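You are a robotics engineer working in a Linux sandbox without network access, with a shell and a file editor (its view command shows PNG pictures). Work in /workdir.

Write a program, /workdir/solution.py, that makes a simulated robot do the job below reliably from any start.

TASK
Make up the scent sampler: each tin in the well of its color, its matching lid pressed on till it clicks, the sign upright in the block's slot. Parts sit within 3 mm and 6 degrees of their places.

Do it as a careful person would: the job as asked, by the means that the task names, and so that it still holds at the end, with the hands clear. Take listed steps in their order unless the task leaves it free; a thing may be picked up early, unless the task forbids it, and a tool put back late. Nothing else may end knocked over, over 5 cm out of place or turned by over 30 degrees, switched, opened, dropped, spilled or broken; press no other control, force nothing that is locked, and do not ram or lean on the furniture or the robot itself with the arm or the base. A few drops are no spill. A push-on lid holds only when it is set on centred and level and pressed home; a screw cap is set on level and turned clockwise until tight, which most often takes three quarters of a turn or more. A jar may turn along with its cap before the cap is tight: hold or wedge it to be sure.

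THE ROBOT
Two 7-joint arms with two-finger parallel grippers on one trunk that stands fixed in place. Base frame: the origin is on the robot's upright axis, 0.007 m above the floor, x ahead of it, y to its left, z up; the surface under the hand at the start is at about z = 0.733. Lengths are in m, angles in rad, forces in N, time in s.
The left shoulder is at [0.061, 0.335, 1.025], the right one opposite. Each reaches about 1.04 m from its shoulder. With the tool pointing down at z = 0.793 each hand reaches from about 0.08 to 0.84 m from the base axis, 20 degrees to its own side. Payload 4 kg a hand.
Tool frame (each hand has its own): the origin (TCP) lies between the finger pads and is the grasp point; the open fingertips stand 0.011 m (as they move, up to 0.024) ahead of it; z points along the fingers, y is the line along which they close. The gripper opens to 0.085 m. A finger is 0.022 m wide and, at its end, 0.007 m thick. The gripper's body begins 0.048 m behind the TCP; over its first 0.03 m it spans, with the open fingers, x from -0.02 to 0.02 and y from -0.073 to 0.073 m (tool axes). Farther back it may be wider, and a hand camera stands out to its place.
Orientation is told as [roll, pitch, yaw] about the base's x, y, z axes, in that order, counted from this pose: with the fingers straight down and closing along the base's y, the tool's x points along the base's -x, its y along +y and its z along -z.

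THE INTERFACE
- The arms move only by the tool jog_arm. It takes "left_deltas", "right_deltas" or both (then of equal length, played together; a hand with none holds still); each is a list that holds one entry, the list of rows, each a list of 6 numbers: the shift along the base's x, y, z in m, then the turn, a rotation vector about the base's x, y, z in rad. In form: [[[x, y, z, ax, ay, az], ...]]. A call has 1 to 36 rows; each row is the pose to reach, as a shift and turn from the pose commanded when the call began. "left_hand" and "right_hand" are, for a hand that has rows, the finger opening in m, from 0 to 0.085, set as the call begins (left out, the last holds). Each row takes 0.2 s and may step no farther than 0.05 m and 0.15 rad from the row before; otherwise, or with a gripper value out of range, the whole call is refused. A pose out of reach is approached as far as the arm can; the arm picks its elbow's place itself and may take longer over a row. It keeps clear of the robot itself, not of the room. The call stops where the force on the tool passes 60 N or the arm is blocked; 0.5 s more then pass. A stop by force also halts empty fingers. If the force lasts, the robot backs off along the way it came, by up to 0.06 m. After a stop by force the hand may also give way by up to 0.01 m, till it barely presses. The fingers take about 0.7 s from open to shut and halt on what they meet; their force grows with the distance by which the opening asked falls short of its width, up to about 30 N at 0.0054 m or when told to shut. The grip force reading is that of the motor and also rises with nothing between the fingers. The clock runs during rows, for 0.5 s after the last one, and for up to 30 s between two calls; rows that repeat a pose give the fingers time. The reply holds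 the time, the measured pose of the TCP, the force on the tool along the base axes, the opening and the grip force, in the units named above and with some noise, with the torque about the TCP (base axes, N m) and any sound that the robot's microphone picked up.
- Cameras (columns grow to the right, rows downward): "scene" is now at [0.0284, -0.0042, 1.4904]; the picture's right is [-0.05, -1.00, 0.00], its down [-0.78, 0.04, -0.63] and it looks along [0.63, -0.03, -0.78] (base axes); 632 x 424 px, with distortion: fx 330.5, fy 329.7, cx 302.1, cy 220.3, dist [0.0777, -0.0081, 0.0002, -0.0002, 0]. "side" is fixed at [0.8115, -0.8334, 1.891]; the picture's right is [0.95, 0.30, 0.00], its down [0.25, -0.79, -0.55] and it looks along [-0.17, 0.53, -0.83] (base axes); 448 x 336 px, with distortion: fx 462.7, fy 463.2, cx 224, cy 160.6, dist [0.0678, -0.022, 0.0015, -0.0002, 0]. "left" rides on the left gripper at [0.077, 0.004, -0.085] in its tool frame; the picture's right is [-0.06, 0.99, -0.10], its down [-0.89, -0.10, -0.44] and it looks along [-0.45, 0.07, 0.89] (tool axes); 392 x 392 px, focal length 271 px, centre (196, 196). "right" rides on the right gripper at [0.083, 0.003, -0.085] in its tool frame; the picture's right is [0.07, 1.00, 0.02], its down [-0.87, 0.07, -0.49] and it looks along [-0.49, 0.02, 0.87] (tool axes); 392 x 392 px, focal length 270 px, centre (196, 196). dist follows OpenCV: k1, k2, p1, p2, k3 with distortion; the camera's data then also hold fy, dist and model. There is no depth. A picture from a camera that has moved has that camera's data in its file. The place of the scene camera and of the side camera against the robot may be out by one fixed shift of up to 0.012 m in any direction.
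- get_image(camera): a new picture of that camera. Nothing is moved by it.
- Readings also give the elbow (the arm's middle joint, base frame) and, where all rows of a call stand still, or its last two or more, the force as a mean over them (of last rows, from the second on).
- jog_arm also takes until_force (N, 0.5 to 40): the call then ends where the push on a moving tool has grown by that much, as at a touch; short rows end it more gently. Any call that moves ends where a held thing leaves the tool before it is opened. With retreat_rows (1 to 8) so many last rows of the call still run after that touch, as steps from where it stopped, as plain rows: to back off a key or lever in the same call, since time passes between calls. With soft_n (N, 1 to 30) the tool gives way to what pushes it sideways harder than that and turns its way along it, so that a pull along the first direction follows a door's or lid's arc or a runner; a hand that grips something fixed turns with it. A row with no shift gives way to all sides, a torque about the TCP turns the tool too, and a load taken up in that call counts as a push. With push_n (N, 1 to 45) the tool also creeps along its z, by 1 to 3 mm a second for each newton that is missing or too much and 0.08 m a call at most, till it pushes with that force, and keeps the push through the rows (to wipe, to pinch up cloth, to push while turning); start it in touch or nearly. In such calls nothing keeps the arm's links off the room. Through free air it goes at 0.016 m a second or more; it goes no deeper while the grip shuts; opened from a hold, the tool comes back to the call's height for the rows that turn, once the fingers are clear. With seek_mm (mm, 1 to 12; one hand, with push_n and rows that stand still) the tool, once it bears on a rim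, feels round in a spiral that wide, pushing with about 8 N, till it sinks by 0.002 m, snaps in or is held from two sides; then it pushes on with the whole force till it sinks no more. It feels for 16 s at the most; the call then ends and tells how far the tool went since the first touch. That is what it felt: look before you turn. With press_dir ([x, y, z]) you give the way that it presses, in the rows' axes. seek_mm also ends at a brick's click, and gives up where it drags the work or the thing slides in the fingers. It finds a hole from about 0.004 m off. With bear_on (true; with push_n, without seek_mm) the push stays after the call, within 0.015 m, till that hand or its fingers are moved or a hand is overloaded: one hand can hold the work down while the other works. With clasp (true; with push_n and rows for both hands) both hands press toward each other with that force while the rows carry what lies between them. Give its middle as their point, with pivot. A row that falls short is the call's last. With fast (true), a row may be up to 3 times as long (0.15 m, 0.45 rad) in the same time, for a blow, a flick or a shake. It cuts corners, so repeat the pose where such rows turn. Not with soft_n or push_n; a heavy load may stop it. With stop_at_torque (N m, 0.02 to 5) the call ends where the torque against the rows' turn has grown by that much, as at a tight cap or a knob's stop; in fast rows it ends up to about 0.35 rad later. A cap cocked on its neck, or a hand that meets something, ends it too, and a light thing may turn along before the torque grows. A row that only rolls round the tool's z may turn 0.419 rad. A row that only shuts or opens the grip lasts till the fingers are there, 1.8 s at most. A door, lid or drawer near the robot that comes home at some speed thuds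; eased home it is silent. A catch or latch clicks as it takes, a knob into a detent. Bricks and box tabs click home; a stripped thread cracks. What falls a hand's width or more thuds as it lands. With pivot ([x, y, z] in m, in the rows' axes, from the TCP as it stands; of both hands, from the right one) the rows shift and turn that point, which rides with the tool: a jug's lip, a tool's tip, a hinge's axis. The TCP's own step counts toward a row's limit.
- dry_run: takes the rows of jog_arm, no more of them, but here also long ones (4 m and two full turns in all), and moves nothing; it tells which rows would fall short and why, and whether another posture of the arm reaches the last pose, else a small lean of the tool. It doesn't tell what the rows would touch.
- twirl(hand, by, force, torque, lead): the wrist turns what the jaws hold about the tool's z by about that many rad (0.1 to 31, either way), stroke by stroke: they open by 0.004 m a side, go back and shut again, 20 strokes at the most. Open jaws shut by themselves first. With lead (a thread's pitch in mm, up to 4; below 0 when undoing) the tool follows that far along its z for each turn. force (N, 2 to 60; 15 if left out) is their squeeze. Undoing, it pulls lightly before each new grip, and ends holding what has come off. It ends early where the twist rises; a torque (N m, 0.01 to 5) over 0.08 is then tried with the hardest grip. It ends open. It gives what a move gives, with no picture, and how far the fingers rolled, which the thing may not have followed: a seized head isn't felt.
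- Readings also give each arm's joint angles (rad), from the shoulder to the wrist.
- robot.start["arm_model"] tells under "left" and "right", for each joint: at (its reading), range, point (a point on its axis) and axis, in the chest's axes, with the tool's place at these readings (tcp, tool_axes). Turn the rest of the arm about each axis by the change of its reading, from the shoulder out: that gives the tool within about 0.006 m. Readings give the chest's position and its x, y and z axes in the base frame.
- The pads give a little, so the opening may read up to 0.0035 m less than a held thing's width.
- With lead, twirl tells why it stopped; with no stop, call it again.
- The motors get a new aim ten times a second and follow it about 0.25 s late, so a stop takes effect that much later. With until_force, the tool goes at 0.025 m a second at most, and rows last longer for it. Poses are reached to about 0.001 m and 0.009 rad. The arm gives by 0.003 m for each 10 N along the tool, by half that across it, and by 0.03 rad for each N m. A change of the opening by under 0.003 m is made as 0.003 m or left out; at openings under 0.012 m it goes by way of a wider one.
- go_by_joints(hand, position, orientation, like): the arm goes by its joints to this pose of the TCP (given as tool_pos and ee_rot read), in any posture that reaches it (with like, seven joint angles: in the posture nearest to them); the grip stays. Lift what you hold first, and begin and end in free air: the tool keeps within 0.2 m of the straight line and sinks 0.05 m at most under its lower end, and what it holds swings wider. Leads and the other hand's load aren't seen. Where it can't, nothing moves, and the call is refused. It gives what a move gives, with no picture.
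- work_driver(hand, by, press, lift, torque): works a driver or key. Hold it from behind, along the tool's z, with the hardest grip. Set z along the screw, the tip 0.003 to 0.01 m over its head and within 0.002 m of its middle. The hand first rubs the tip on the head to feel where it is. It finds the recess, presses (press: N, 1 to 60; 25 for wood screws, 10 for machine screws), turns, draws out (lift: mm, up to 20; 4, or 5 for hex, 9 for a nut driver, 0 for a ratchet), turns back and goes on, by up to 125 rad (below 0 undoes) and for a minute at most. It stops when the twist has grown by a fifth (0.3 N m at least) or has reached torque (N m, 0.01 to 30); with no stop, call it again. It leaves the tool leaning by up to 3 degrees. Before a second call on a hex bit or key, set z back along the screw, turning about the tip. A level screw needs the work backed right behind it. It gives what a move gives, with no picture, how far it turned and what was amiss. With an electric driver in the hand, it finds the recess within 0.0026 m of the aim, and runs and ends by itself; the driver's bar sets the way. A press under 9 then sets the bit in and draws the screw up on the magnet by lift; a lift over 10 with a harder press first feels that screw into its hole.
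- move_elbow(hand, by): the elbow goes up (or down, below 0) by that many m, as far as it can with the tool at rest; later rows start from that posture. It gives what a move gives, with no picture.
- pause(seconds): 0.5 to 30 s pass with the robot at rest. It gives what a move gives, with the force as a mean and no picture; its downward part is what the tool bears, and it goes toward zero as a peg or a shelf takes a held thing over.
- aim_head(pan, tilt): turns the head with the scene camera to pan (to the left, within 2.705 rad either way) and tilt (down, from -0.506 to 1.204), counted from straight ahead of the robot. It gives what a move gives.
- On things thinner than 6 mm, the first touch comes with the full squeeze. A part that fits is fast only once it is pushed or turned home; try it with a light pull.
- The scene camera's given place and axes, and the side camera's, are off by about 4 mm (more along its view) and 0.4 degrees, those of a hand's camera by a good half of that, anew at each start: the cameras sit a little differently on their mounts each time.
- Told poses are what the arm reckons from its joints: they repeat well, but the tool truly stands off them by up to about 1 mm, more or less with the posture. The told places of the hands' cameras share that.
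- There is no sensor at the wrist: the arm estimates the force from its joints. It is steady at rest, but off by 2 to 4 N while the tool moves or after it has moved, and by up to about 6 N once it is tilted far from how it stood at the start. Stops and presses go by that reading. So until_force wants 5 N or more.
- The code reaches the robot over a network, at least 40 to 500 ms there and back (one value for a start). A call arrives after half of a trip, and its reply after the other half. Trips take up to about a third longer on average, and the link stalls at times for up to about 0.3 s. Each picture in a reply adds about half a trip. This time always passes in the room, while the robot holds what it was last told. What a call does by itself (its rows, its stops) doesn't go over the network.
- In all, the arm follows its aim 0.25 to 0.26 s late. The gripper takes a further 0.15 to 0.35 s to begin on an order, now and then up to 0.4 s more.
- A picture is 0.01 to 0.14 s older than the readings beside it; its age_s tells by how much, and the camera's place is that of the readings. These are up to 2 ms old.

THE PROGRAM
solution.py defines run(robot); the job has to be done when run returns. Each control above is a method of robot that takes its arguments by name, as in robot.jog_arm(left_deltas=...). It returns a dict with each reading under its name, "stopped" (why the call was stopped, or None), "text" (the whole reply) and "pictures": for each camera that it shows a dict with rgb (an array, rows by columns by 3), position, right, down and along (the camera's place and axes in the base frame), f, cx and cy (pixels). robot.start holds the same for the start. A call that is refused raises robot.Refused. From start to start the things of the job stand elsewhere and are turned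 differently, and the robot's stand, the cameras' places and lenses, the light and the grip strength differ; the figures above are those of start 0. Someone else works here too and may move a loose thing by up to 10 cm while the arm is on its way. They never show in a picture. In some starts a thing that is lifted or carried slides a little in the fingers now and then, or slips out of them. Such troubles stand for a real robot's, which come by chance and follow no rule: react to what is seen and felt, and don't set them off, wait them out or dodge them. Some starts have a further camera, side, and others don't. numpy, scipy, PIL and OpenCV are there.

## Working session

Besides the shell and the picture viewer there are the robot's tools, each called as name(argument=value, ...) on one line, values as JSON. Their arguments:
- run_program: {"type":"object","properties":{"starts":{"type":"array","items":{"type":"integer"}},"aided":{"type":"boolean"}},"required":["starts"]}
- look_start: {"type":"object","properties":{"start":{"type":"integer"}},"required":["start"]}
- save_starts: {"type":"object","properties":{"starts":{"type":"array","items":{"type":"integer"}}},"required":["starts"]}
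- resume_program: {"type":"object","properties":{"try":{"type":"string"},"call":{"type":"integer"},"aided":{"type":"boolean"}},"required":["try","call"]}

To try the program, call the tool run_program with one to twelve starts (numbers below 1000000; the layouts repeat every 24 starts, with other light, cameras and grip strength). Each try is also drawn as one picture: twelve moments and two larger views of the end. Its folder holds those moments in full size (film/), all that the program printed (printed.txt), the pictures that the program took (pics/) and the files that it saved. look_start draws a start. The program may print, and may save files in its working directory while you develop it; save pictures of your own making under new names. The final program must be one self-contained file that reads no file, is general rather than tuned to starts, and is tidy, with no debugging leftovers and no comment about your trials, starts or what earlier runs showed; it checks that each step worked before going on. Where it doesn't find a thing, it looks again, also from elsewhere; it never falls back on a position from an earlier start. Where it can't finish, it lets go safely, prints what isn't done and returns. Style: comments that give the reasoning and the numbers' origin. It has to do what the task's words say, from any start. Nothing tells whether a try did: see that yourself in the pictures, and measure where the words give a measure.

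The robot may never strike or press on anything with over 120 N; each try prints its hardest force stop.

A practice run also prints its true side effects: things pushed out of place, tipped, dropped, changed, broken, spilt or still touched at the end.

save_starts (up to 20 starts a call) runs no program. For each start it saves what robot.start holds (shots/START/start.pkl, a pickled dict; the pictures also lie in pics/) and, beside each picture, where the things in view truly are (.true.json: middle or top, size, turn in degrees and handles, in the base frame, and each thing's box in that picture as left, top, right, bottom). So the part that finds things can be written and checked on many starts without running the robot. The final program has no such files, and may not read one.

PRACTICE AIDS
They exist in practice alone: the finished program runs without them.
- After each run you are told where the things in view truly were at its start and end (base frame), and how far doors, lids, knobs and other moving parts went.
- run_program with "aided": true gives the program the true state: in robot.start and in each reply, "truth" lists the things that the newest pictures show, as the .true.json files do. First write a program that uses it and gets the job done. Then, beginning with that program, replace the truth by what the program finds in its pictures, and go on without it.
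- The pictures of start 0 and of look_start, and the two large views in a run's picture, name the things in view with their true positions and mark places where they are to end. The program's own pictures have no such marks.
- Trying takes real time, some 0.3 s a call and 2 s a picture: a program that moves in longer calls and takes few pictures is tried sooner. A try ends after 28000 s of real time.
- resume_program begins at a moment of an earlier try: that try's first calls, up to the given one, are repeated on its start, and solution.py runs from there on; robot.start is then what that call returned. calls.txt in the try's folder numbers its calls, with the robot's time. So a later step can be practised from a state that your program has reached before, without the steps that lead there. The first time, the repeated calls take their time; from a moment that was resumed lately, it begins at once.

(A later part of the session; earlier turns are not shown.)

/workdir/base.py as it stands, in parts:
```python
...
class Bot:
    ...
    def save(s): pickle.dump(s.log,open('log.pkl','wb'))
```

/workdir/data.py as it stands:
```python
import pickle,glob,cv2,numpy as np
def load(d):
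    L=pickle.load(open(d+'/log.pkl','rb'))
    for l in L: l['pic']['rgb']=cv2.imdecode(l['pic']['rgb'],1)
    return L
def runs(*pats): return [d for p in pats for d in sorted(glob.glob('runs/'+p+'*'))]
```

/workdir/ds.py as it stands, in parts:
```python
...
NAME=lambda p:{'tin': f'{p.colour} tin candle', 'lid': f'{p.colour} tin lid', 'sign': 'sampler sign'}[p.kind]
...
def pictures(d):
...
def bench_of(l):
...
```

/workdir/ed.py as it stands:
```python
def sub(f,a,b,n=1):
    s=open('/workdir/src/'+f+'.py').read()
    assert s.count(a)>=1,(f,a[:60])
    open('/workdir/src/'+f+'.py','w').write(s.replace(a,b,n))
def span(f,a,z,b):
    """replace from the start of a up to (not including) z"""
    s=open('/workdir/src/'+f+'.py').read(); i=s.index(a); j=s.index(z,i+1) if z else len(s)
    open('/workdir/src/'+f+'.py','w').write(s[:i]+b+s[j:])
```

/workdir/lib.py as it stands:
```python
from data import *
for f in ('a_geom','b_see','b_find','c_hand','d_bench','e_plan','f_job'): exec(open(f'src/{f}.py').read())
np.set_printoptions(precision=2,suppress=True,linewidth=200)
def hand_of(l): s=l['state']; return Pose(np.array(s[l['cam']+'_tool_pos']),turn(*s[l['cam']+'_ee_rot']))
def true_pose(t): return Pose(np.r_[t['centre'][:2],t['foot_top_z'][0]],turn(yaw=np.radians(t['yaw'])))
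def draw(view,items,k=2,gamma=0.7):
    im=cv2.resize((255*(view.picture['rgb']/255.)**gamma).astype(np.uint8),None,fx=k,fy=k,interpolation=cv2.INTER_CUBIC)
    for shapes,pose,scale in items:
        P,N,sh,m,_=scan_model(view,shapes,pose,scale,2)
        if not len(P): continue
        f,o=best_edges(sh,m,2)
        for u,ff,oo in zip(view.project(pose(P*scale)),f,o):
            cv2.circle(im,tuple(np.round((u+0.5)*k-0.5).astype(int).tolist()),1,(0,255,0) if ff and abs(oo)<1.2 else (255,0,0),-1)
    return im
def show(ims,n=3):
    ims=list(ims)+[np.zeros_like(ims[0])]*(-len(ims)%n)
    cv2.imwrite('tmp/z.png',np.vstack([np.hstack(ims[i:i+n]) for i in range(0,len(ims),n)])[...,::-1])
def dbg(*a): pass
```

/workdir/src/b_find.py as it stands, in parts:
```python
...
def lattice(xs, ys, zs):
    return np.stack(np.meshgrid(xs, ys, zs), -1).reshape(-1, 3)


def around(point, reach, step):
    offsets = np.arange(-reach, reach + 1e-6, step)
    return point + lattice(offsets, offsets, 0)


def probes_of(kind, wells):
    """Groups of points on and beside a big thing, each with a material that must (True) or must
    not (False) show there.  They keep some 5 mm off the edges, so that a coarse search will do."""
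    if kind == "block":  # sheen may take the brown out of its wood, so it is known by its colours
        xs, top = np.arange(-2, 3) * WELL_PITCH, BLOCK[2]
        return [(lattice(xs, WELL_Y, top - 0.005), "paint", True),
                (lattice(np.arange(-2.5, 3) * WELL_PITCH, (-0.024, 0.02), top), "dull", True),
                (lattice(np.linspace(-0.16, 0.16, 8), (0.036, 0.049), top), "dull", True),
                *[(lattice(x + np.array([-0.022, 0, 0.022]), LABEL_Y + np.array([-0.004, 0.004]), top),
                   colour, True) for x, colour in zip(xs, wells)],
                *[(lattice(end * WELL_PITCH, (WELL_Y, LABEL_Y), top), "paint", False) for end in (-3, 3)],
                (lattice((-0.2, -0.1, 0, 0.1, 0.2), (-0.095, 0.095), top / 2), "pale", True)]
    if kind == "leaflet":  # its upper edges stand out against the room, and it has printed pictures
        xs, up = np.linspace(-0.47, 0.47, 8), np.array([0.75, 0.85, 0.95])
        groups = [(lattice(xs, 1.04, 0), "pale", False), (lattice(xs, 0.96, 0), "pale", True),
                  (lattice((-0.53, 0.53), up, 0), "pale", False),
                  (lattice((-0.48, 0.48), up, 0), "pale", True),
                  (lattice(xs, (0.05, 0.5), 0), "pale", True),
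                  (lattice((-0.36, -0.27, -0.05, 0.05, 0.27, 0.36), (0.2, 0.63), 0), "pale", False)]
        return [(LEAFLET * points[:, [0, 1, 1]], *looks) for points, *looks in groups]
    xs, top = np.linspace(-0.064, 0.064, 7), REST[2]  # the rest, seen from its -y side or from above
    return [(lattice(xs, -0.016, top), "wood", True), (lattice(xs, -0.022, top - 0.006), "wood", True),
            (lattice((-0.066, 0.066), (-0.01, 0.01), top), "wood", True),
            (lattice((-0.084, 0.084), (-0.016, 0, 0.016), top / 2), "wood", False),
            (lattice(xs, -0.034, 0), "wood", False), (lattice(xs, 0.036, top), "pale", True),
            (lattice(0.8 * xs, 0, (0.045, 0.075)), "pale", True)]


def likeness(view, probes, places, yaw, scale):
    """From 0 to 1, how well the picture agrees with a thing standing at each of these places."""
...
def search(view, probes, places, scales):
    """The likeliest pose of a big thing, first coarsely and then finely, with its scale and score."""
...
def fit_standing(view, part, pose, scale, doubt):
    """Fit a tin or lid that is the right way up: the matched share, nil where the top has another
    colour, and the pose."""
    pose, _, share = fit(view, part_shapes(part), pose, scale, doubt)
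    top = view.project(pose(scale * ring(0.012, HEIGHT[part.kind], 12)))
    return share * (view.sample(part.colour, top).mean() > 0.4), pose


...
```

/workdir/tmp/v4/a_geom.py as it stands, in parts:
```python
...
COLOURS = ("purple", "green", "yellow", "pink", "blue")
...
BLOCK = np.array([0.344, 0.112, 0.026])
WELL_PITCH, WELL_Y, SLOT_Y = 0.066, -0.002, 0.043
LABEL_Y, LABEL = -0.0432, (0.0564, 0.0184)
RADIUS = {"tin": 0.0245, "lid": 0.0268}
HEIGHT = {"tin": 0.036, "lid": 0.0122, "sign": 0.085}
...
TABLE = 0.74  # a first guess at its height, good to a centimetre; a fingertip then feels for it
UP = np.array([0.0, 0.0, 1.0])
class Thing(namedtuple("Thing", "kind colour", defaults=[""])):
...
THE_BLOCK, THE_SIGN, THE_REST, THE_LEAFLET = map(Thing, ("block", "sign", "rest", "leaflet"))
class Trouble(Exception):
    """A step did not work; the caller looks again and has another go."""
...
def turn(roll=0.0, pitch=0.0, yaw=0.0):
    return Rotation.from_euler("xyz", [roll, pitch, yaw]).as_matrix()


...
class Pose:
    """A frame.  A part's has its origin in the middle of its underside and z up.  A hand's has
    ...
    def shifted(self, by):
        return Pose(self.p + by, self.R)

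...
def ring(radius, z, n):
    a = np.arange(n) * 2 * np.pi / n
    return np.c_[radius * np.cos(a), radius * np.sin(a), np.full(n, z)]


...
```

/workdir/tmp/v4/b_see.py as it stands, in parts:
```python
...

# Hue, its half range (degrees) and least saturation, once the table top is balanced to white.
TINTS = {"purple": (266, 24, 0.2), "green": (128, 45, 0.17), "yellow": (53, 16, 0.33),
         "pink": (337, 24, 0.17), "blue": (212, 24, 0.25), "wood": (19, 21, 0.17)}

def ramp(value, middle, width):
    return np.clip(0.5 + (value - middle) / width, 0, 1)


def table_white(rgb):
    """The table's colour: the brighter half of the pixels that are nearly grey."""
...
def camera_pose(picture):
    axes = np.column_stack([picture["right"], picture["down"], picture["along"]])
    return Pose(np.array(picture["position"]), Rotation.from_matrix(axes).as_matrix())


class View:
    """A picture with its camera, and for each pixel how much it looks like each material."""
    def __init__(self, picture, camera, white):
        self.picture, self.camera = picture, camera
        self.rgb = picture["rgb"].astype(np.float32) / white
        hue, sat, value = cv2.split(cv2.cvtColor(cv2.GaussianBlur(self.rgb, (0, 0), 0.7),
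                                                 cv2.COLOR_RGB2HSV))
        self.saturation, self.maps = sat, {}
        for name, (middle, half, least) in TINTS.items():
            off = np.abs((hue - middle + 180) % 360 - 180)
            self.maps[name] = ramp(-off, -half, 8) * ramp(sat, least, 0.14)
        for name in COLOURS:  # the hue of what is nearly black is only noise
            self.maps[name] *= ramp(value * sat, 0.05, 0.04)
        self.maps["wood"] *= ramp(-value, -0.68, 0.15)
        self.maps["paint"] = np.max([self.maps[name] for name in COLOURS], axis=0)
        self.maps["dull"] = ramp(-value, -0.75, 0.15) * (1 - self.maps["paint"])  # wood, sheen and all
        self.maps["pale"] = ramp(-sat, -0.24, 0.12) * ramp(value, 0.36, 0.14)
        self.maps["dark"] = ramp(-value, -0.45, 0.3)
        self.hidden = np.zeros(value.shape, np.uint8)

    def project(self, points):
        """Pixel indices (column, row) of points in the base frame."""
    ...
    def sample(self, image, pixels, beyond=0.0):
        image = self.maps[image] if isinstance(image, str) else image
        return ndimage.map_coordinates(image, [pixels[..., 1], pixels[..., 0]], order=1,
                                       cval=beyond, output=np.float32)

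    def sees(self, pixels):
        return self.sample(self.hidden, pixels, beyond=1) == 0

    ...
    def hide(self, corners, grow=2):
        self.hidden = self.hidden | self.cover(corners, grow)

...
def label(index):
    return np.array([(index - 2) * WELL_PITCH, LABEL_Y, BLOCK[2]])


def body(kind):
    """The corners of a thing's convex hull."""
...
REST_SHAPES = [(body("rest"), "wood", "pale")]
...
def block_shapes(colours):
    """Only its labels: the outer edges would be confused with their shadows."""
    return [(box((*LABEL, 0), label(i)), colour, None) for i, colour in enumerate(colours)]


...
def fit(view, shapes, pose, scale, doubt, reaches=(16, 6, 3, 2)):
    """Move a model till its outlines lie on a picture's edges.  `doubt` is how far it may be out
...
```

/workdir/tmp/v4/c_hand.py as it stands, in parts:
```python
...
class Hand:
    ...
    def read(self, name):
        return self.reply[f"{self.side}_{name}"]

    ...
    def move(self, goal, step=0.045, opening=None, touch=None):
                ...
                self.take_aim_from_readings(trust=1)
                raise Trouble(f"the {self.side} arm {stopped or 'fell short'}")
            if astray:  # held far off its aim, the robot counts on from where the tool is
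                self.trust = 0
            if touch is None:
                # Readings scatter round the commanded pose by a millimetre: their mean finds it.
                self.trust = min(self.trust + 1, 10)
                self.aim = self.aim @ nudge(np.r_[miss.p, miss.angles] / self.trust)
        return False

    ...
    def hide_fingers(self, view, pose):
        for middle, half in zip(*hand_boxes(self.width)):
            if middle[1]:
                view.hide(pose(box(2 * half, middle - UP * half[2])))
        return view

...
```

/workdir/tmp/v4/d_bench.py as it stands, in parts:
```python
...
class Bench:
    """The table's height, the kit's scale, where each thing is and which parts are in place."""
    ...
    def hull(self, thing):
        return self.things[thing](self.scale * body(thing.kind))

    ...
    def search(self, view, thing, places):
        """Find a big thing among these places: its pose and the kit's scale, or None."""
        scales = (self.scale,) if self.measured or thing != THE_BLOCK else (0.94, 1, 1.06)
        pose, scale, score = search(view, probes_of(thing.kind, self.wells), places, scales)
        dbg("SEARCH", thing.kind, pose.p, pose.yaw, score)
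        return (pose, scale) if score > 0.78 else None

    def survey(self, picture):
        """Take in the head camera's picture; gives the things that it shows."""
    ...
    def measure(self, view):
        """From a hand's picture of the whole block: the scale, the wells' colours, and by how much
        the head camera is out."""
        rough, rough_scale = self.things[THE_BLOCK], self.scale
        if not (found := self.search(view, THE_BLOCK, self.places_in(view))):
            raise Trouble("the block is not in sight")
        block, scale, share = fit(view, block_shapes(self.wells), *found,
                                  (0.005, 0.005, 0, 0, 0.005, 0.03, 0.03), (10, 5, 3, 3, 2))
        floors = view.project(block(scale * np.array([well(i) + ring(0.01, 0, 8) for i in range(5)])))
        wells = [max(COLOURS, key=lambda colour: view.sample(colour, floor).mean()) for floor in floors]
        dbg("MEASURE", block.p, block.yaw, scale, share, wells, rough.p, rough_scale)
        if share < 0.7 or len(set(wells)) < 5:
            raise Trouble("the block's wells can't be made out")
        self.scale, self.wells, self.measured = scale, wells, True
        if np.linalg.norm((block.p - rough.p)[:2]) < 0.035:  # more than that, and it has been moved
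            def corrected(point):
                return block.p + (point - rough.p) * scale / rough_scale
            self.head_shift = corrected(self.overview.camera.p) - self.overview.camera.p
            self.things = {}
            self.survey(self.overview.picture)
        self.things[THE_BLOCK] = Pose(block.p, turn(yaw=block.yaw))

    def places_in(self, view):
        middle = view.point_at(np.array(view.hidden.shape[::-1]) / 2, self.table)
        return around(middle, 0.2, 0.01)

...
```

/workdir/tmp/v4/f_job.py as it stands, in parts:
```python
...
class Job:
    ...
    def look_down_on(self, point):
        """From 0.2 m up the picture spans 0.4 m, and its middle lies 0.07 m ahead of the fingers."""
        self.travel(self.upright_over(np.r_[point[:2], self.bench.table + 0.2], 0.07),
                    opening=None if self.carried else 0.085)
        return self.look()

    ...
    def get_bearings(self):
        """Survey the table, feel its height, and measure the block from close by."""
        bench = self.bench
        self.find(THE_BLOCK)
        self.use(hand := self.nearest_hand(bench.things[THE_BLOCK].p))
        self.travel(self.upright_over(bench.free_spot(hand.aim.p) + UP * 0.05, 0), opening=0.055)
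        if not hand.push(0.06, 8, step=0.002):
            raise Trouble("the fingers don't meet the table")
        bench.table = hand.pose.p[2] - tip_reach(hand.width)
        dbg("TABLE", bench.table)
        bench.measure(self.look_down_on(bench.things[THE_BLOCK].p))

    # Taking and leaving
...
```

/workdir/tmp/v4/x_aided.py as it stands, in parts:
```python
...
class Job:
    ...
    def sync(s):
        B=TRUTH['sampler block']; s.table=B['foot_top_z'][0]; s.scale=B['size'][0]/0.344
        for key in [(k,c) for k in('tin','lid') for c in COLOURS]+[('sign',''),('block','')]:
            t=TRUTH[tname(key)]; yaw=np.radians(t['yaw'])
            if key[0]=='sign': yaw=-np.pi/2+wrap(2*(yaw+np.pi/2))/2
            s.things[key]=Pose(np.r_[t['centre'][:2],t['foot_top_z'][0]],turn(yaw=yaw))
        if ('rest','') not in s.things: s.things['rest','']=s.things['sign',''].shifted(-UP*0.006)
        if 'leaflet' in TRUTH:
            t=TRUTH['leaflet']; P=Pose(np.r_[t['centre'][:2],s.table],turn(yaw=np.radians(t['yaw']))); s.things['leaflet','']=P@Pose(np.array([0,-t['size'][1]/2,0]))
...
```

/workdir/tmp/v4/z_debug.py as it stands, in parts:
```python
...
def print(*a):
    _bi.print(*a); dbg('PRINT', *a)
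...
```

View /workdir/tmp/z.png

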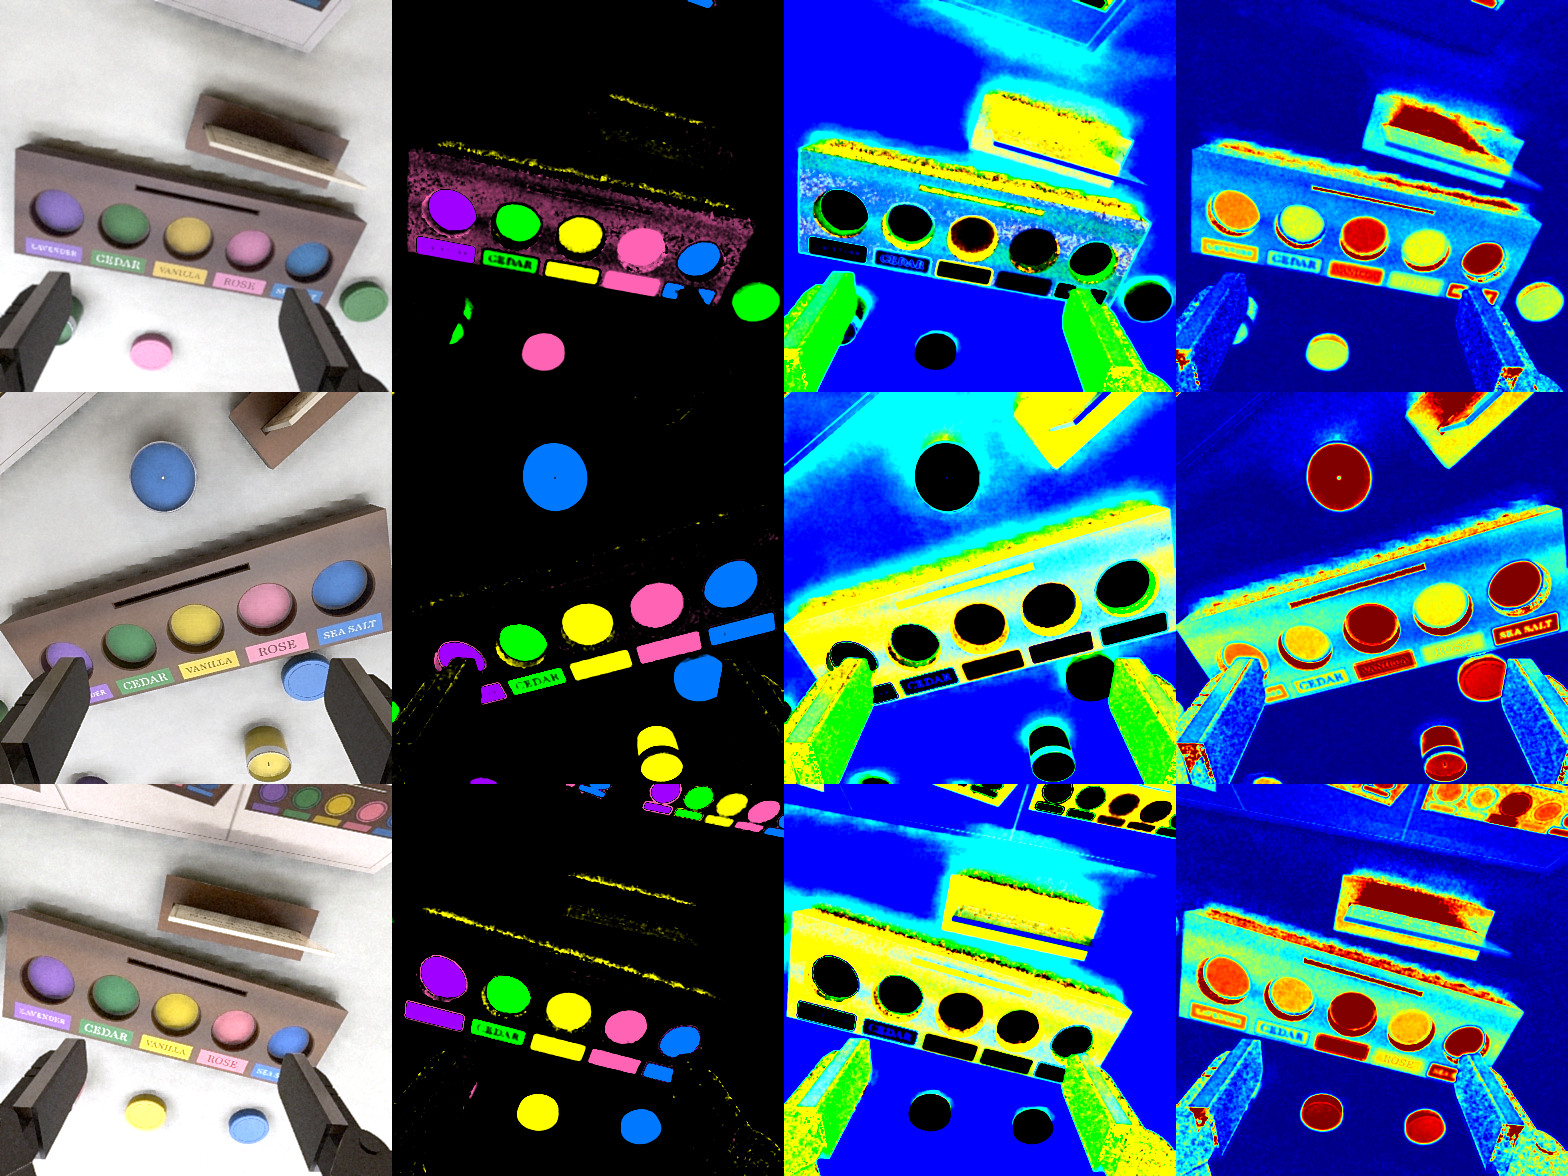

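```bash
cd /workdir && cat > t_col2.py <<'E'
import sys
from ds import *
from multiprocessing import Pool
def one(d):
    out=[]
    if not os.path.exists(d+'/log.pkl'): return out
    for i,l,h,pose,mk in pictures(d):
        if 'sampler block' not in l['T']: continue
        b=bench_of(l); v=h.hide_fingers(mk(),pose); t=b.things[THE_BLOCK]; s=b.scale
        def add(name,pts,v):
            px=v.project(pts); ok=v.sees(px)
            if ok.mean()<0.7: return
            rgb=np.median(np.stack([v.sample(v.rgb[...,c],px[ok]) for c in range(3)],-1),0)
            out.append((name,d[5:]+f':{i}',cv2.cvtColor(rgb[None,None],cv2.COLOR_RGB2HSV).ravel()))
        parts=sorted([p for p in b.things if p.kind in RADIUS],key=lambda p:np.linalg.norm(b.things[p].p-v.camera.p))
        for p in parts:
            if NAME(p) in l['fresh'] and l['T'][NAME(p)]['tilt']<10: add(f'{p.colour} {p.kind}',b.things[p](s*ring(.009,HEIGHT[p.kind],12)),v)
            v.hide(b.hull(p),4)
        if len(b.done)==10: continue
        for k,c in enumerate(COLOURS):
            add(f'{c} label',t(s*(label(k)+lattice(np.linspace(-.02,.02,6),(-.006,.006),0))),v)
        for k in range(6): add('wood',t(s*lattice((k-2.5)*WELL_PITCH+np.array([-.002,.002]),(-.024,-.02,.02,.024),BLOCK[2])),v)
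    return out
R=sum(Pool(2).map(one,runs('008','009','010','011','012','018','019')),[]); pickle.dump(R,open('tmp/col.pkl','wb'))
for n in sorted({r[0] for r in R}):
    A=np.array([r[2] for r in R if r[0]==n]); m=TINTS[n.split()[0]][0]; P=[0.3,2,50,98,99.7]
    print(f'{n:13}',len(A),'h',(np.percentile((A[:,0]-m+180)%360-180,P)+m).round(),'s',np.percentile(A[:,1],P),'v',np.percentile(A[:,2],P),'c',np.percentile(A[:,1]*A[:,2],P))
E
OMP_NUM_THREADS=1 python3 t_col2.py
```

```text
blue label    373 h [ 59. 209. 215. 221. 222.] s [0.15 0.48 0.61 0.69 0.72] v [0.2  0.69 1.04 1.46 1.52] c [0.05 0.39 0.63 0.87 0.9 ]
blue lid      422 h [210. 211. 216. 222. 332.] s [0.11 0.41 0.56 0.73 0.75] v [0.14 0.57 0.96 1.42 1.51] c [0.01 0.29 0.54 0.89 0.95]
blue tin      452 h [208. 211. 216. 222. 385.] s [0.28 0.43 0.58 0.72 0.75] v [0.16 0.44 0.88 1.2  1.28] c [0.05 0.27 0.51 0.77 0.81]
green label   394 h [114. 116. 125. 134. 136.] s [0.25 0.29 0.39 0.48 0.51] v [0.34 0.46 0.7  0.95 0.99] c [0.16 0.18 0.27 0.4  0.41]
green lid     441 h [ 32. 117. 129. 139. 142.] s [0.18 0.23 0.33 0.5  0.5 ] v [0.13 0.45 0.71 1.02 1.12] c [0.03 0.12 0.24 0.37 0.4 ]
green tin     320 h [ 40. 117. 128. 138. 141.] s [0.21 0.22 0.32 0.49 0.56] v [0.15 0.3  0.63 0.87 0.92] c [0.04 0.11 0.2  0.29 0.33]
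pink label    405 h [317. 323. 338. 350. 351.] s [0.2  0.23 0.35 0.42 0.44] v [0.77 0.82 1.13 1.54 1.62] c [0.21 0.25 0.39 0.52 0.57]
pink lid      389 h [304. 326. 341. 351. 357.] s [0.18 0.24 0.35 0.46 0.46] v [0.63 0.7  1.07 1.48 1.52] c [0.16 0.22 0.37 0.55 0.63]
pink tin      389 h [331. 332. 341. 352. 356.] s [0.25 0.28 0.35 0.47 0.48] v [0.44 0.59 0.97 1.37 1.42] c [0.18 0.21 0.34 0.5  0.51]
purple label  231 h [258. 259. 263. 269. 270.] s [0.37 0.38 0.43 0.52 0.54] v [0.64 0.67 0.94 1.28 1.3 ] c [0.27 0.29 0.4  0.55 0.63]
purple lid    336 h [255. 256. 263. 268. 393.] s [0.28 0.3  0.4  0.5  0.53] v [0.14 0.5  0.91 1.38 1.44] c [0.04 0.18 0.36 0.59 0.61]
purple tin    315 h [256. 257. 261. 269. 271.] s [0.29 0.3  0.37 0.5  0.53] v [0.4  0.45 0.85 1.11 1.14] c [0.17 0.19 0.31 0.45 0.49]
wood          1674 h [-22.  -7.  18.  28.  30.] s [0.09 0.12 0.25 0.45 0.53] v [0.2  0.26 0.45 0.69 0.73] c [0.05 0.06 0.11 0.21 0.26]
yellow label  430 h [43. 43. 49. 59. 62.] s [0.5  0.52 0.63 0.74 0.8 ] v [0.78 0.84 1.12 1.5  1.54] c [0.48 0.52 0.69 0.99 1.01]
yellow lid    579 h [39. 40. 49. 62. 68.] s [0.26 0.43 0.59 0.8  0.82] v [0.17 0.72 1.08 1.53 1.59] c [0.04 0.37 0.65 1.   1.11]
yellow tin    328 h [42. 43. 48. 54. 56.] s [0.43 0.45 0.57 0.76 0.85] v [0.53 0.59 1.   1.28 1.34] c [0.29 0.33 0.57 0.81 0.93]
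```

```bash
cd /workdir && python3 - <<'E'
from ed import *
span('b_see','# Hue, its half range','\n\ndef ramp','''# Hue and its half range (degrees), least saturation and least chroma, once the table top is balanced
# to white.  Pink and yellow border on the wood's hue, and are told from it by being more vivid.
TINTS = {"purple": (266, 24, 0.2, 0.07), "green": (128, 45, 0.17, 0.05), "yellow": (53, 16, 0.33, 0.12),
         "pink": (337, 24, 0.17, 0.11), "blue": (212, 24, 0.25, 0.05), "wood": (13, 27, 0.15, 0)}
''')
span('b_see','        for name, (middle, half, least)','        self.maps["wood"] *=','''        for name, (middle, half, least_sat, least_chroma) in TINTS.items():
            off = np.abs((hue - middle + 180) % 360 - 180)
            self.maps[name] = (ramp(-off, -half, 8) * ramp(sat, least_sat, 0.14)
                               * ramp(value * sat, least_chroma, 0.04))
''')
E
cat > t_reg.py <<'E'
# regression of perception over logged pictures: python3 t_reg.py SRC
import sys,os
import lib
for f in ('a_geom','b_see','b_find','c_hand','d_bench'): exec(open(f'{sys.argv[1]}/{f}.py').read(),lib.__dict__)
from ds import *
from multiprocessing import Pool
def one(d):
    out=[]; rng=np.random.default_rng(0)
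    if not os.path.exists(d+'/log.pkl'): return out
    for i,l,h,pose,mk in pictures(d):
        if 'sampler block' not in l['T']: continue
        b=bench_of(l); v=h.hide_fingers(mk(),pose); t=b.things[THE_BLOCK]; s=b.scale; tag=d[5:]+f':{i}'
        near=min([p for p in b.things if p.kind in RADIUS],key=lambda p:np.linalg.norm(b.things[p].p-pose.p))
        if ('approach' in l['tag'] or 'inspect' in l['tag']) and np.linalg.norm((b.things[near].p-pose.p)[:2])<.03 and l['T'][NAME(near)]['tilt']<5:
            tp=b.things[near]; sh,q=fit_standing(v,near,Pose(tp.p+np.r_[rng.normal(size=2)*.002,0]),s,(0.005, 0.005, 0, 0, 0, 0, 0))
            out.append((f'{near.colour} {near.kind} '+('on block' if near in b.done else 'loose'),tag,sh,np.linalg.norm(q.p-tp.p)*1e3))
        if 'inspect' in l['tag'] or 'look_down' in l['tag']:
            for p in b.done: v.hide(b.hull(p),3)
            q,_,sh=fit(v,block_shapes(b.wells),t.shifted(np.r_[rng.normal(size=2)*.001,0]),s,(0.003, 0.003, 0.001, 0, 0, 0.01, 0))
            out.append(('block',tag,sh,np.linalg.norm(q.p-t.p)*1e3))
        if 'sign rest' in l['T'] and 'approach' in l['tag']:
            r=true_pose(l['T']['sign rest'])
            if np.linalg.norm((r.p-pose.p)[:2])<.04:
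                v.hide(b.hull(THE_BLOCK)); q,_,sh=fit(v, REST_SHAPES, r.shifted(np.r_[rng.normal(size=2)*.004,0]), s, (0.006, 0.006, 0, 0, 0, 0.1, 0), (24, 8, 3, 2))
                out.append(('rest',tag,sh,np.linalg.norm(q.p-r.p)*1e3))
    return out
R=sum(Pool(2).map(one,runs('010','011','012','018','019')),[])
for n in sorted({r[0] for r in R}):
    X=sorted([r for r in R if r[0]==n],key=lambda r:r[2]); A=np.array([r[2:] for r in X])
    print(f'{n:20}',len(A),'share',np.percentile(A[:,0],[0,5,50]),'err',np.percentile(A[:,1],[50,95,100]).round(1),X[0][1])
E
python3 -c "
from data import *
print(load('runs/018_start26')[-1]['T'].keys())"
time OMP_NUM_THREADS=1 python3 t_reg.py tmp/v4 > tmp/r0.txt; OMP_NUM_THREADS=1 python3 t_reg.py src > tmp/r1.txt; paste -d'\n' tmp/r0.txt tmp/r1.txt
```

```text
dict_keys(['sampler block', 'purple tin candle', 'green tin candle', 'yellow tin candle', 'pink tin candle', 'blue tin candle', 'sampler sign', 'purple tin lid', 'green tin lid', 'yellow tin lid', 'pink tin lid', 'blue tin lid', 'sign rest', 'leaflet'])
block                433 share [0.   0.   0.98] err [0.9 1.9 2.7] 010_start28:83
block                433 share [0.   0.   0.98] err [0.9 1.9 2.7] 010_start28:83
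blue lid loose       83 share [0.6  0.62 0.71] err [0.9 2.3 2.8] 012_start54:40
blue lid loose       83 share [0.6  0.62 0.71] err [0.9 2.3 2.8] 012_start54:40
blue lid on block    28 share [0.48 0.5  0.61] err [0.8 1.5 1.8] 012_start54:43
blue lid on block    28 share [0.48 0.5  0.61] err [0.8 1.5 1.8] 012_start54:43
blue tin loose       71 share [0.55 0.65 0.82] err [0.7 1.4 1.6] 012_start51:21
blue tin loose       71 share [0.55 0.65 0.82] err [0.7 1.4 1.6] 012_start51:21
blue tin on block    27 share [0.69 0.74 0.85] err [0.7 1.4 1.5] 012_start60:24
blue tin on block    27 share [0.69 0.74 0.85] err [0.7 1.4 1.5] 012_start60:24
green lid loose      68 share [0.58 0.62 0.72] err [0.6 1.3 1.6] 012_start4:28
green lid loose      68 share [0.58 0.62 0.72] err [0.6 1.3 1.6] 012_start4:28
green lid on block   28 share [0.55 0.56 0.64] err [0.9 1.3 1.8] 018_start58:31
green lid on block   28 share [0.55 0.56 0.64] err [0.9 1.3 1.8] 018_start58:31
green tin loose      67 share [0.62 0.67 0.85] err [0.7 1.3 1.4] 012_start54:9
green tin loose      67 share [0.62 0.67 0.85] err [0.7 1.3 1.4] 012_start54:9
green tin on block   27 share [0.68 0.72 0.86] err [0.6 1.  1.3] 012_start60:12
green tin on block   27 share [0.68 0.72 0.86] err [0.6 1.  1.3] 012_start60:12
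pink lid loose       79 share [0.53 0.57 0.69] err [0.8 1.6 2.4] 010_start28:66
pink lid loose       79 share [0.53 0.56 0.68] err [0.8 1.6 2.4] 010_start28:66
pink lid on block    28 share [0.43 0.45 0.59] err [0.8 1.6 1.7] 018_start58:39
pink lid on block    28 share [0.45 0.47 0.59] err [0.8 1.7 1.7] 012_start5:43
pink tin loose       74 share [0.54 0.58 0.85] err [0.7 1.4 1.9] 018_start65:16
pink tin loose       74 share [0.53 0.58 0.85] err [0.7 1.4 1.9] 018_start65:16
pink tin on block    37 share [0.45 0.58 0.77] err [0.8 1.5 1.7] 010_start28:62
pink tin on block    37 share [0.45 0.58 0.77] err [0.8 1.4 1.7] 010_start28:62
purple lid loose     76 share [0.55 0.59 0.69] err [0.6 1.3 1.7] 010_start28:45
purple lid loose     76 share [0.55 0.58 0.69] err [0.6 1.3 1.7] 010_start28:45
purple lid on block  28 share [0.5  0.51 0.59] err [0.7 1.4 1.7] 012_start60:28
purple lid on block  28 share [0.5  0.51 0.6 ] err [0.7 1.4 1.7] 012_start60:28
purple tin loose     85 share [0.57 0.6  0.8 ] err [0.6 1.4 2.1] 010_start32:4
purple tin loose     85 share [0.57 0.6  0.79] err [0.6 1.4 2.1] 010_start32:4
purple tin on block  28 share [0.63 0.66 0.8 ] err [0.7 1.2 1.5] 012_start59:6
purple tin on block  28 share [0.63 0.66 0.8 ] err [0.7 1.2 1.5] 012_start59:6
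rest                 90 share [0.34 0.44 0.69] err [ 0.9  3.7 12.1] 010_start28:196
rest                 90 share [0.35 0.44 0.69] err [ 0.9  3.8 12.1] 010_start28:196
yellow lid loose     73 share [0.61 0.62 0.7 ] err [0.9 1.4 2.2] 012_start54:33
yellow lid loose     73 share [0.61 0.62 0.7 ] err [0.9 1.4 2.2] 012_start54:33
yellow lid on block  28 share [0.49 0.5  0.58] err [0.9 1.6 1.7] 012_start54:35
yellow lid on block  28 share [0.48 0.5  0.58] err [0.9 1.6 1.7] 012_start4:35
yellow tin loose     66 share [0.54 0.63 0.85] err [0.6 1.4 1.7] 018_start68:11
yellow tin loose     66 share [0.54 0.63 0.85] err [0.6 1.4 1.7] 018_start68:11
yellow tin on block  27 share [0.72 0.77 0.88] err [0.6 1.4 1.6] 018_start68:14
yellow tin on block  27 share [0.72 0.78 0.88] err [0.6 1.4 1.6] 018_start68:14
real	0m37.189s
user	1m11.168s
sys	0m0.647s
```

```bash
cd /workdir && cat > t_m2.py <<'E'
import sys
from ds import *
from multiprocessing import Pool
xs, top = np.arange(-2, 3) * WELL_PITCH, BLOCK[2]
wl=[(lattice(xs, WELL_Y, top - 0.005), "paint", True)]
bt=[(lattice(np.arange(-2.5, 3) * WELL_PITCH, (-0.024, 0.02), top), "dull", True)]
back=lambda m:[(lattice(np.linspace(-0.16, 0.16, 8), (0.036, 0.049), top), m, True)]
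lab=[(lattice((x - 0.015, x + 0.015), LABEL_Y, top), 'paint', True) for x in xs]
lab2=[(lattice(x + np.array([-0.022, 0, 0.022]), LABEL_Y + np.array([-0.004, 0.004]), top),'paint', True) for x in xs]
lw=[(np.vstack([lattice((x - 0.02, x + 0.02), LABEL_Y, top),lattice((x - 0.01, x + 0.01), WELL_Y, top-.005)]), 'paint', True) for x in xs]
ends=[(lattice(end * WELL_PITCH, (WELL_Y, LABEL_Y), top), "paint", False) for end in (-3, 3)]
ends2=[(lattice(end * WELL_PITCH, (WELL_Y, LABEL_Y), top), "pale", True) for end in (-3, 3)]
sur=[(lattice((-0.2, -0.1, 0, 0.1, 0.2), (-0.095, 0.095), top / 2), "pale", True)]
sur2=[(lattice(xs, y, top / 2), "pale", True) for y in (-.095,.095)]
old=[(lattice(xs, (-0.085, 0.07), top), "pale", True),(lattice((-0.19, 0.19), (-0.03, 0, 0.03), top), "pale", True)]
V=dict(old=back('wood')+wl+lab+bt+old,new=wl+bt+back('dull')+lab2+ends+sur,a=wl+bt+back('wood')+lw+ends2+sur,b=wl+bt+back('dull')+lw+ends2+sur2,c=wl+bt+back('wood')+lab+ends2+sur,d=wl+bt+back('wood')+lw+ends+sur)
def one(d):
    out=[]
    if not os.path.exists(d+'/log.pkl') or not load(d): return out
    l=load(d)[0]
    if l['cam']=='scene' and 'sampler block' in l['T']:
      b=bench_of(l); t=b.things[THE_BLOCK]
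      for n,pr in V.items():
        v=View(l['pic'],camera_pose(l['pic']),table_white(l['pic']['rgb'])); pl=lattice(np.arange(0.25, 1.05, 0.012), np.arange(-0.7, 0.7, 0.012), TABLE)
        p,s,sc=search(v,pr,around(t.p*(1,1,0)+UP*TABLE,.1,.012),(.94,1,1.06)); v.hide(p(s*body('block')),3); v.maps['paint']=v.maps['paint']*(v.hidden==0); v.hidden=v.hidden*0
        out.append((n+' head',sc,search(v,pr,pl,(1,))[2],np.linalg.norm((p.p-t.p)[:2])*1e3,1))
    for i,l,h,pose,mk in pictures(d):
      if 'look_down_on' not in l['tag'] or i>(7 if '71' in d else 3) or 'sampler block' not in l['T']: continue
      b=bench_of(l); v=h.hide_fingers(mk(),pose); t=b.things[THE_BLOCK]
      for n,pr in V.items():
        p,s,sc=search(v,pr,b.places_in(v),(.94,1,1.06))
        sh=max(likeness(v,pr,around(t((e*WELL_PITCH*b.scale,0,0)),.009,.003),t.yaw,b.scale).max() for e in(-1,1))
        q,s2,share=fit(v, block_shapes(['paint']*5), p,s,(0.005, 0.005, 0, 0, 0.005, 0.03, 0.03), (10, 5, 3, 3, 2))
        out.append((n+' hand',sc,sh,np.linalg.norm((q.p-t.p)[:2])*1e3,share))
    return out
R=sum(Pool(2).map(one,runs('01')),[])
for n in sorted({r[0] for r in R}):
    A=np.array([r[1:] for r in R if r[0]==n]); print(f'{n:10}','true',np.sort(A[:,0])[[0,5,10]],'false',np.sort(A[:,1])[[-1,-5]],'margin',np.sort(A[:,0]-A[:,1])[[0,2,5]],'err',A[:,2].max().round(1),'share',np.sort(A[:,3])[[0,5]])
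E
time OMP_NUM_THREADS=1 python3 t_m2.py
```

```text
a hand     true [0.85 0.87 0.92] false [0.83 0.8 ] margin [0.03 0.1  0.11] err 2.5 share [0.86 0.9 ]
a head     true [0.97 0.98 0.98] false [0.78 0.76] margin [0.21 0.21 0.22] err 19.7 share [1. 1.]
b hand     true [0.89 0.93 0.93] false [0.84 0.82] margin [0.06 0.09 0.13] err 2.4 share [0.86 0.9 ]
b head     true [0.95 0.97 0.97] false [0.77 0.76] margin [0.2  0.21 0.23] err 22.1 share [1. 1.]
c hand     true [0.85 0.88 0.92] false [0.83 0.79] margin [0.04 0.08 0.11] err 2.5 share [0.86 0.9 ]
c head     true [0.98 0.98 0.99] false [0.78 0.77] margin [0.2  0.21 0.22] err 19.6 share [1. 1.]
d hand     true [0.85 0.87 0.92] false [0.83 0.8 ] margin [0.03 0.1  0.1 ] err 2.5 share [0.86 0.9 ]
d head     true [0.97 0.98 0.98] false [0.84 0.8 ] margin [0.14 0.17 0.18] err 19.7 share [1. 1.]
new hand   true [0.85 0.89 0.9 ] false [0.82 0.78] margin [0.04 0.09 0.11] err 2.5 share [0.85 0.9 ]
new head   true [0.96 0.97 0.98] false [0.86 0.81] margin [0.12 0.15 0.17] err 19.1 share [1. 1.]
old hand   true [0.86 0.89 0.92] false [0.86 0.85] margin [0.03 0.05 0.08] err 2.5 share [0.86 0.9 ]
old head   true [0.98 0.98 0.99] false [0.79 0.78] margin [0.19 0.21 0.22] err 21.4 share [1. 1.]
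real	2m34.901s
user	4m44.587s
sys	0m1.119s
```

```bash
cd /workdir && python3 - <<'E'
from ed import *
span('b_find','''                *[(lattice(x + np.array([-0.022''','''    if kind == "leaflet":  # its upper''','''                *[(np.vstack([lattice((x - 0.01, x + 0.01), WELL_Y, top - 0.005),
                              lattice((x - 0.02, x + 0.02), LABEL_Y, top)]), colour, True)
                  for x, colour in zip(xs, wells)],
                *[(lattice(end * WELL_PITCH, (WELL_Y, LABEL_Y), top), "pale", True) for end in (-3, 3)],
                *[(lattice(xs, y, top / 2), "pale", True) for y in (-0.095, 0.095)]]
''')
sub('d_bench','score > 0.78','score > 0.8')
sub('d_bench','''        the head camera is out."""''','''        the head camera is out.  False if it doesn't show them clearly."""''')
sub('d_bench','''            raise Trouble("the block is not in sight")''','''            return False''')
sub('d_bench','''            raise Trouble("the block's wells can't be made out")''','''            return False''')
sub('d_bench','''        self.things[THE_BLOCK] = Pose(block.p, turn(yaw=block.yaw))
''','''        self.things[THE_BLOCK] = Pose(block.p, turn(yaw=block.yaw))
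        return True
''')
sub('f_job','''        bench.measure(self.look_down_on(bench.things[THE_BLOCK].p))
''','''        viewpoints = bench.things[THE_BLOCK]([(0, 0, 0), (0.03, -0.05, 0), (-0.03, -0.1, 0)])
        if not any(bench.measure(self.look_down_on(point)) for point in viewpoints):
            raise Trouble("the block's wells can't be made out")
''')
E
python3 -c "
import json; t=json.load(open('shots/500/pics/000_scene.true.json')); print(str(t)[:700])"
cat > t_sv2.py <<'E'
import sys,json
from ds import *
from multiprocessing import Pool
def one(d):
    S=pickle.load(open(d+'/start.pkl','rb')); J=json.load(open(d+'/pics/000_scene.true.json')); T={t['name']:t for t in (J if isinstance(J,list) else J['things'])}
    b=Bench(); sc=[]
    import lib; lib.dbg=lambda *a: sc.append(f'{a[1]} {a[-1]:.2f}')
    any_=next(t for n,t in T.items() if 'tin' in n); b.table=any_['foot_top_z'][0]
    seen=b.survey(S['pictures']['scene']); o=[]
    for th in [THE_BLOCK,THE_REST]+[Thing(k,c) for k in RADIUS for c in COLOURS]:
        n={'block':'sampler block','rest':'sign rest'}.get(th.kind) or NAME(th)
        if n not in T:
            if th in seen: o.append(f'ghost?{th}')
        elif th not in seen: o.append(f'miss {th}')
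        elif (e:=np.linalg.norm(seen[th].p[:2]-T[n]['centre'][:2]))>.03: o.append(f'wrong {th} {e:.2f}')
    return d[6:],sc,[x.replace('the ','') for x in o]
for r in Pool(2).imap(one,[f'shots/{k}' for k in range(int(sys.argv[1]),int(sys.argv[2]))]): print(r[0],*r[1],'|',', '.join(r[2]))
E
OMP_NUM_THREADS=1 python3 t_sv2.py 500 520
```

```text
{'time_s': 0.0, 'things': [{'name': 'sampler block', 'centre': [0.642, -0.227, 0.757], 'size': [0.362, 0.118, 0.027], 'yaw': -102.0, 'tilt': 0, 'foot_top_z': [0.743, 0.77], 'box': [229, 185, 347, 240]}, {'name': 'purple tin candle', 'centre': [0.611, 0.135, 0.762], 'size': [0.052, 0.052, 0.038], 'yaw': -101.0, 'tilt': 0, 'foot_top_z': [0.743, 0.781], 'box': [159, 254, 184, 277]}, {'name': 'green tin candle', 'centre': [0.719, -0.013, 0.762], 'size': [0.052, 0.052, 0.038], 'yaw': 137.0, 'tilt': 0, 'foot_top_z': [0.743, 0.781], 'box': [205, 209, 226, 229]}, {'name': 'yellow tin candle', 'centre': [0.734, 0.056, 0.762], 'size': [0.052, 0.052, 0.038], 'yaw': -6.0, 'tilt': 0, 'foot_top_z': [0.743
500 block 0.96 leaflet 0.96 rest 0.94 | 
501 block 0.97 leaflet 0.85 rest 1.00 | 
502 block 1.00 leaflet 0.88 rest 1.00 | 
503 block 0.96 leaflet 0.84 rest 0.94 | ghost?rest, miss blue tin
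504 block 1.00 leaflet 0.88 rest 0.99 | miss blue tin
505 block 0.97 leaflet 0.95 rest 0.93 | 
506 block 0.98 leaflet 0.78 rest 1.00 | miss green tin
507 block 0.97 leaflet 0.85 rest 0.93 | 
508 block 0.97 leaflet 0.85 rest 1.00 | 
509 block 0.99 leaflet 0.96 rest 0.90 | ghost?rest, miss purple lid
510 block 0.80 leaflet 0.77 rest 0.99 | ghost?rest, miss pink tin
511 block 0.95 leaflet 0.91 rest 0.93 | ghost?rest, miss blue tin
512 block 0.97 leaflet 0.82 rest 0.97 | miss green lid
513 block 1.00 leaflet 0.86 rest 1.00 | miss purple lid
514 block 0.96 leaflet 0.89 rest 0.96 | miss green lid
515 block 0.97 leaflet 0.87 rest 1.00 | 
516 block 0.99 leaflet 0.86 rest 0.98 | 
517 block 1.00 leaflet 0.96 rest 0.98 | 
518 block 0.99 leaflet 0.75 rest 1.00 | ghost?rest, miss pink tin
519 block 0.77 leaflet 0.74 rest 1.00 | miss block, ghost?rest, miss green tin
```

```bash
cd /workdir && python3 - <<'E'
import json,numpy as np,cv2
from PIL import Image,ImageDraw
items=[(503,'blue tin candle'),(504,'blue tin candle'),(506,'green tin candle'),(509,'purple tin lid'),(510,'pink tin candle'),(511,'blue tin candle'),(512,'green tin lid'),(513,'purple tin lid'),(514,'green tin lid'),(518,'pink tin candle'),(519,'sampler block'),(519,'green tin candle')]
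W=Image.new('RGB',(1200,400))
for k,(s,n) in enumerate(items):
    t=[t for t in json.load(open(f'shots/{s}/pics/000_scene.true.json'))['things'] if t['name']==n][0]; b=t['box']; x,y=(b[0]+b[2])//2,(b[1]+b[3])//2
    im=Image.open(f'shots/{s}/pics/000_scene.png').convert('RGB'); ImageDraw.Draw(im).rectangle(b,outline=(255,0,0)); W.paste(im.crop((x-50,y-50,x+50,y+50)).resize((200,200)),(200*(k%6),200*(k//6)))
W.save('tmp/z.png')
E
```

```text
Traceback (most recent call last):
  File "<stdin>", line 6, in <module>
KeyError: 'box'
```

View /workdir/tmp/z.png

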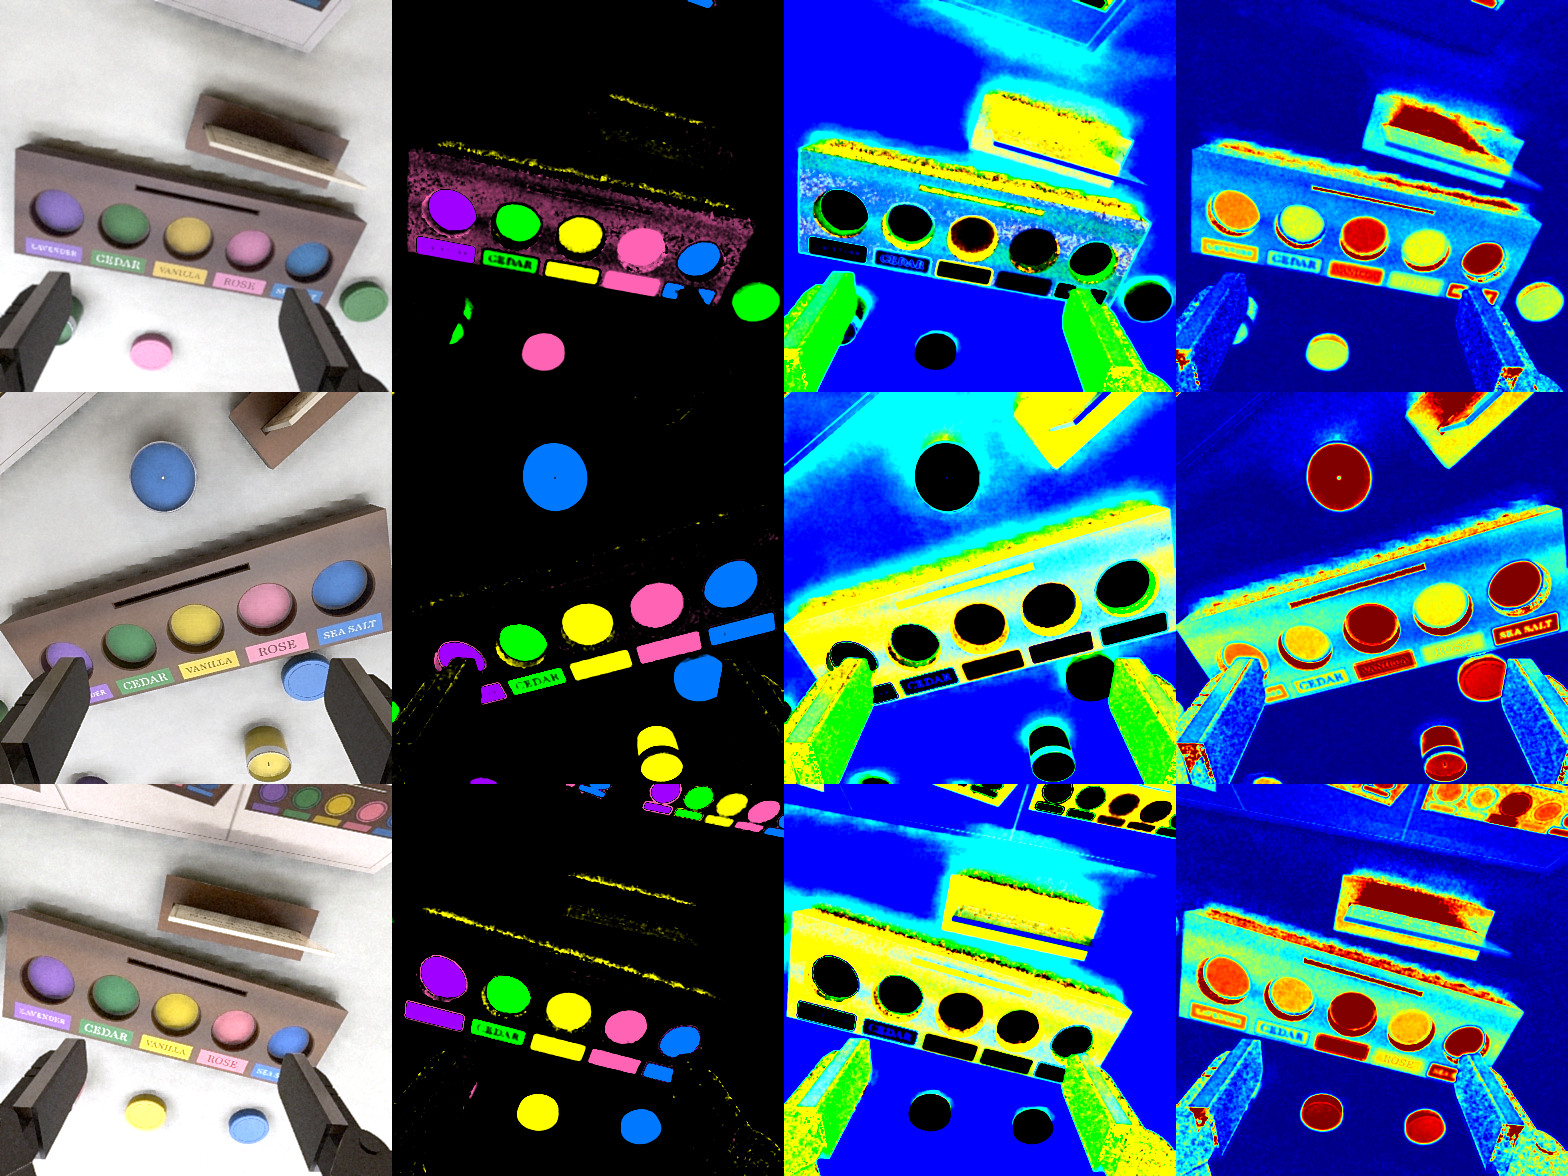

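```bash
cd /workdir && python3 - <<'E'
import json,numpy as np,cv2
from PIL import Image,ImageDraw
items=[(503,'blue tin candle'),(504,'blue tin candle'),(506,'green tin candle'),(509,'purple tin lid'),(510,'pink tin candle'),(511,'blue tin candle'),(512,'green tin lid'),(513,'purple tin lid'),(514,'green tin lid'),(518,'pink tin candle'),(519,'sampler block'),(519,'green tin candle')]
W=Image.new('RGB',(900,300))
for k,(s,n) in enumerate(items):
    t=[t for t in json.load(open(f'shots/{s}/pics/000_scene.true.json'))['things'] if t['name']==n][0]
    if 'box' not in t: print(s,n,'no box'); continue
    b=t['box']; x,y=(b[0]+b[2])//2,(b[1]+b[3])//2
    im=Image.open(f'shots/{s}/pics/000_scene.png').convert('RGB'); ImageDraw.Draw(im).rectangle(b,outline=(255,0,0)); W.paste(im.crop((x-50,y-50,x+50,y+50)).resize((150,150)),(150*(k%6),150*(k//6)))
W.save('tmp/z.png')
E
```

```text
503 blue tin candle no box
514 green tin lid no box
```

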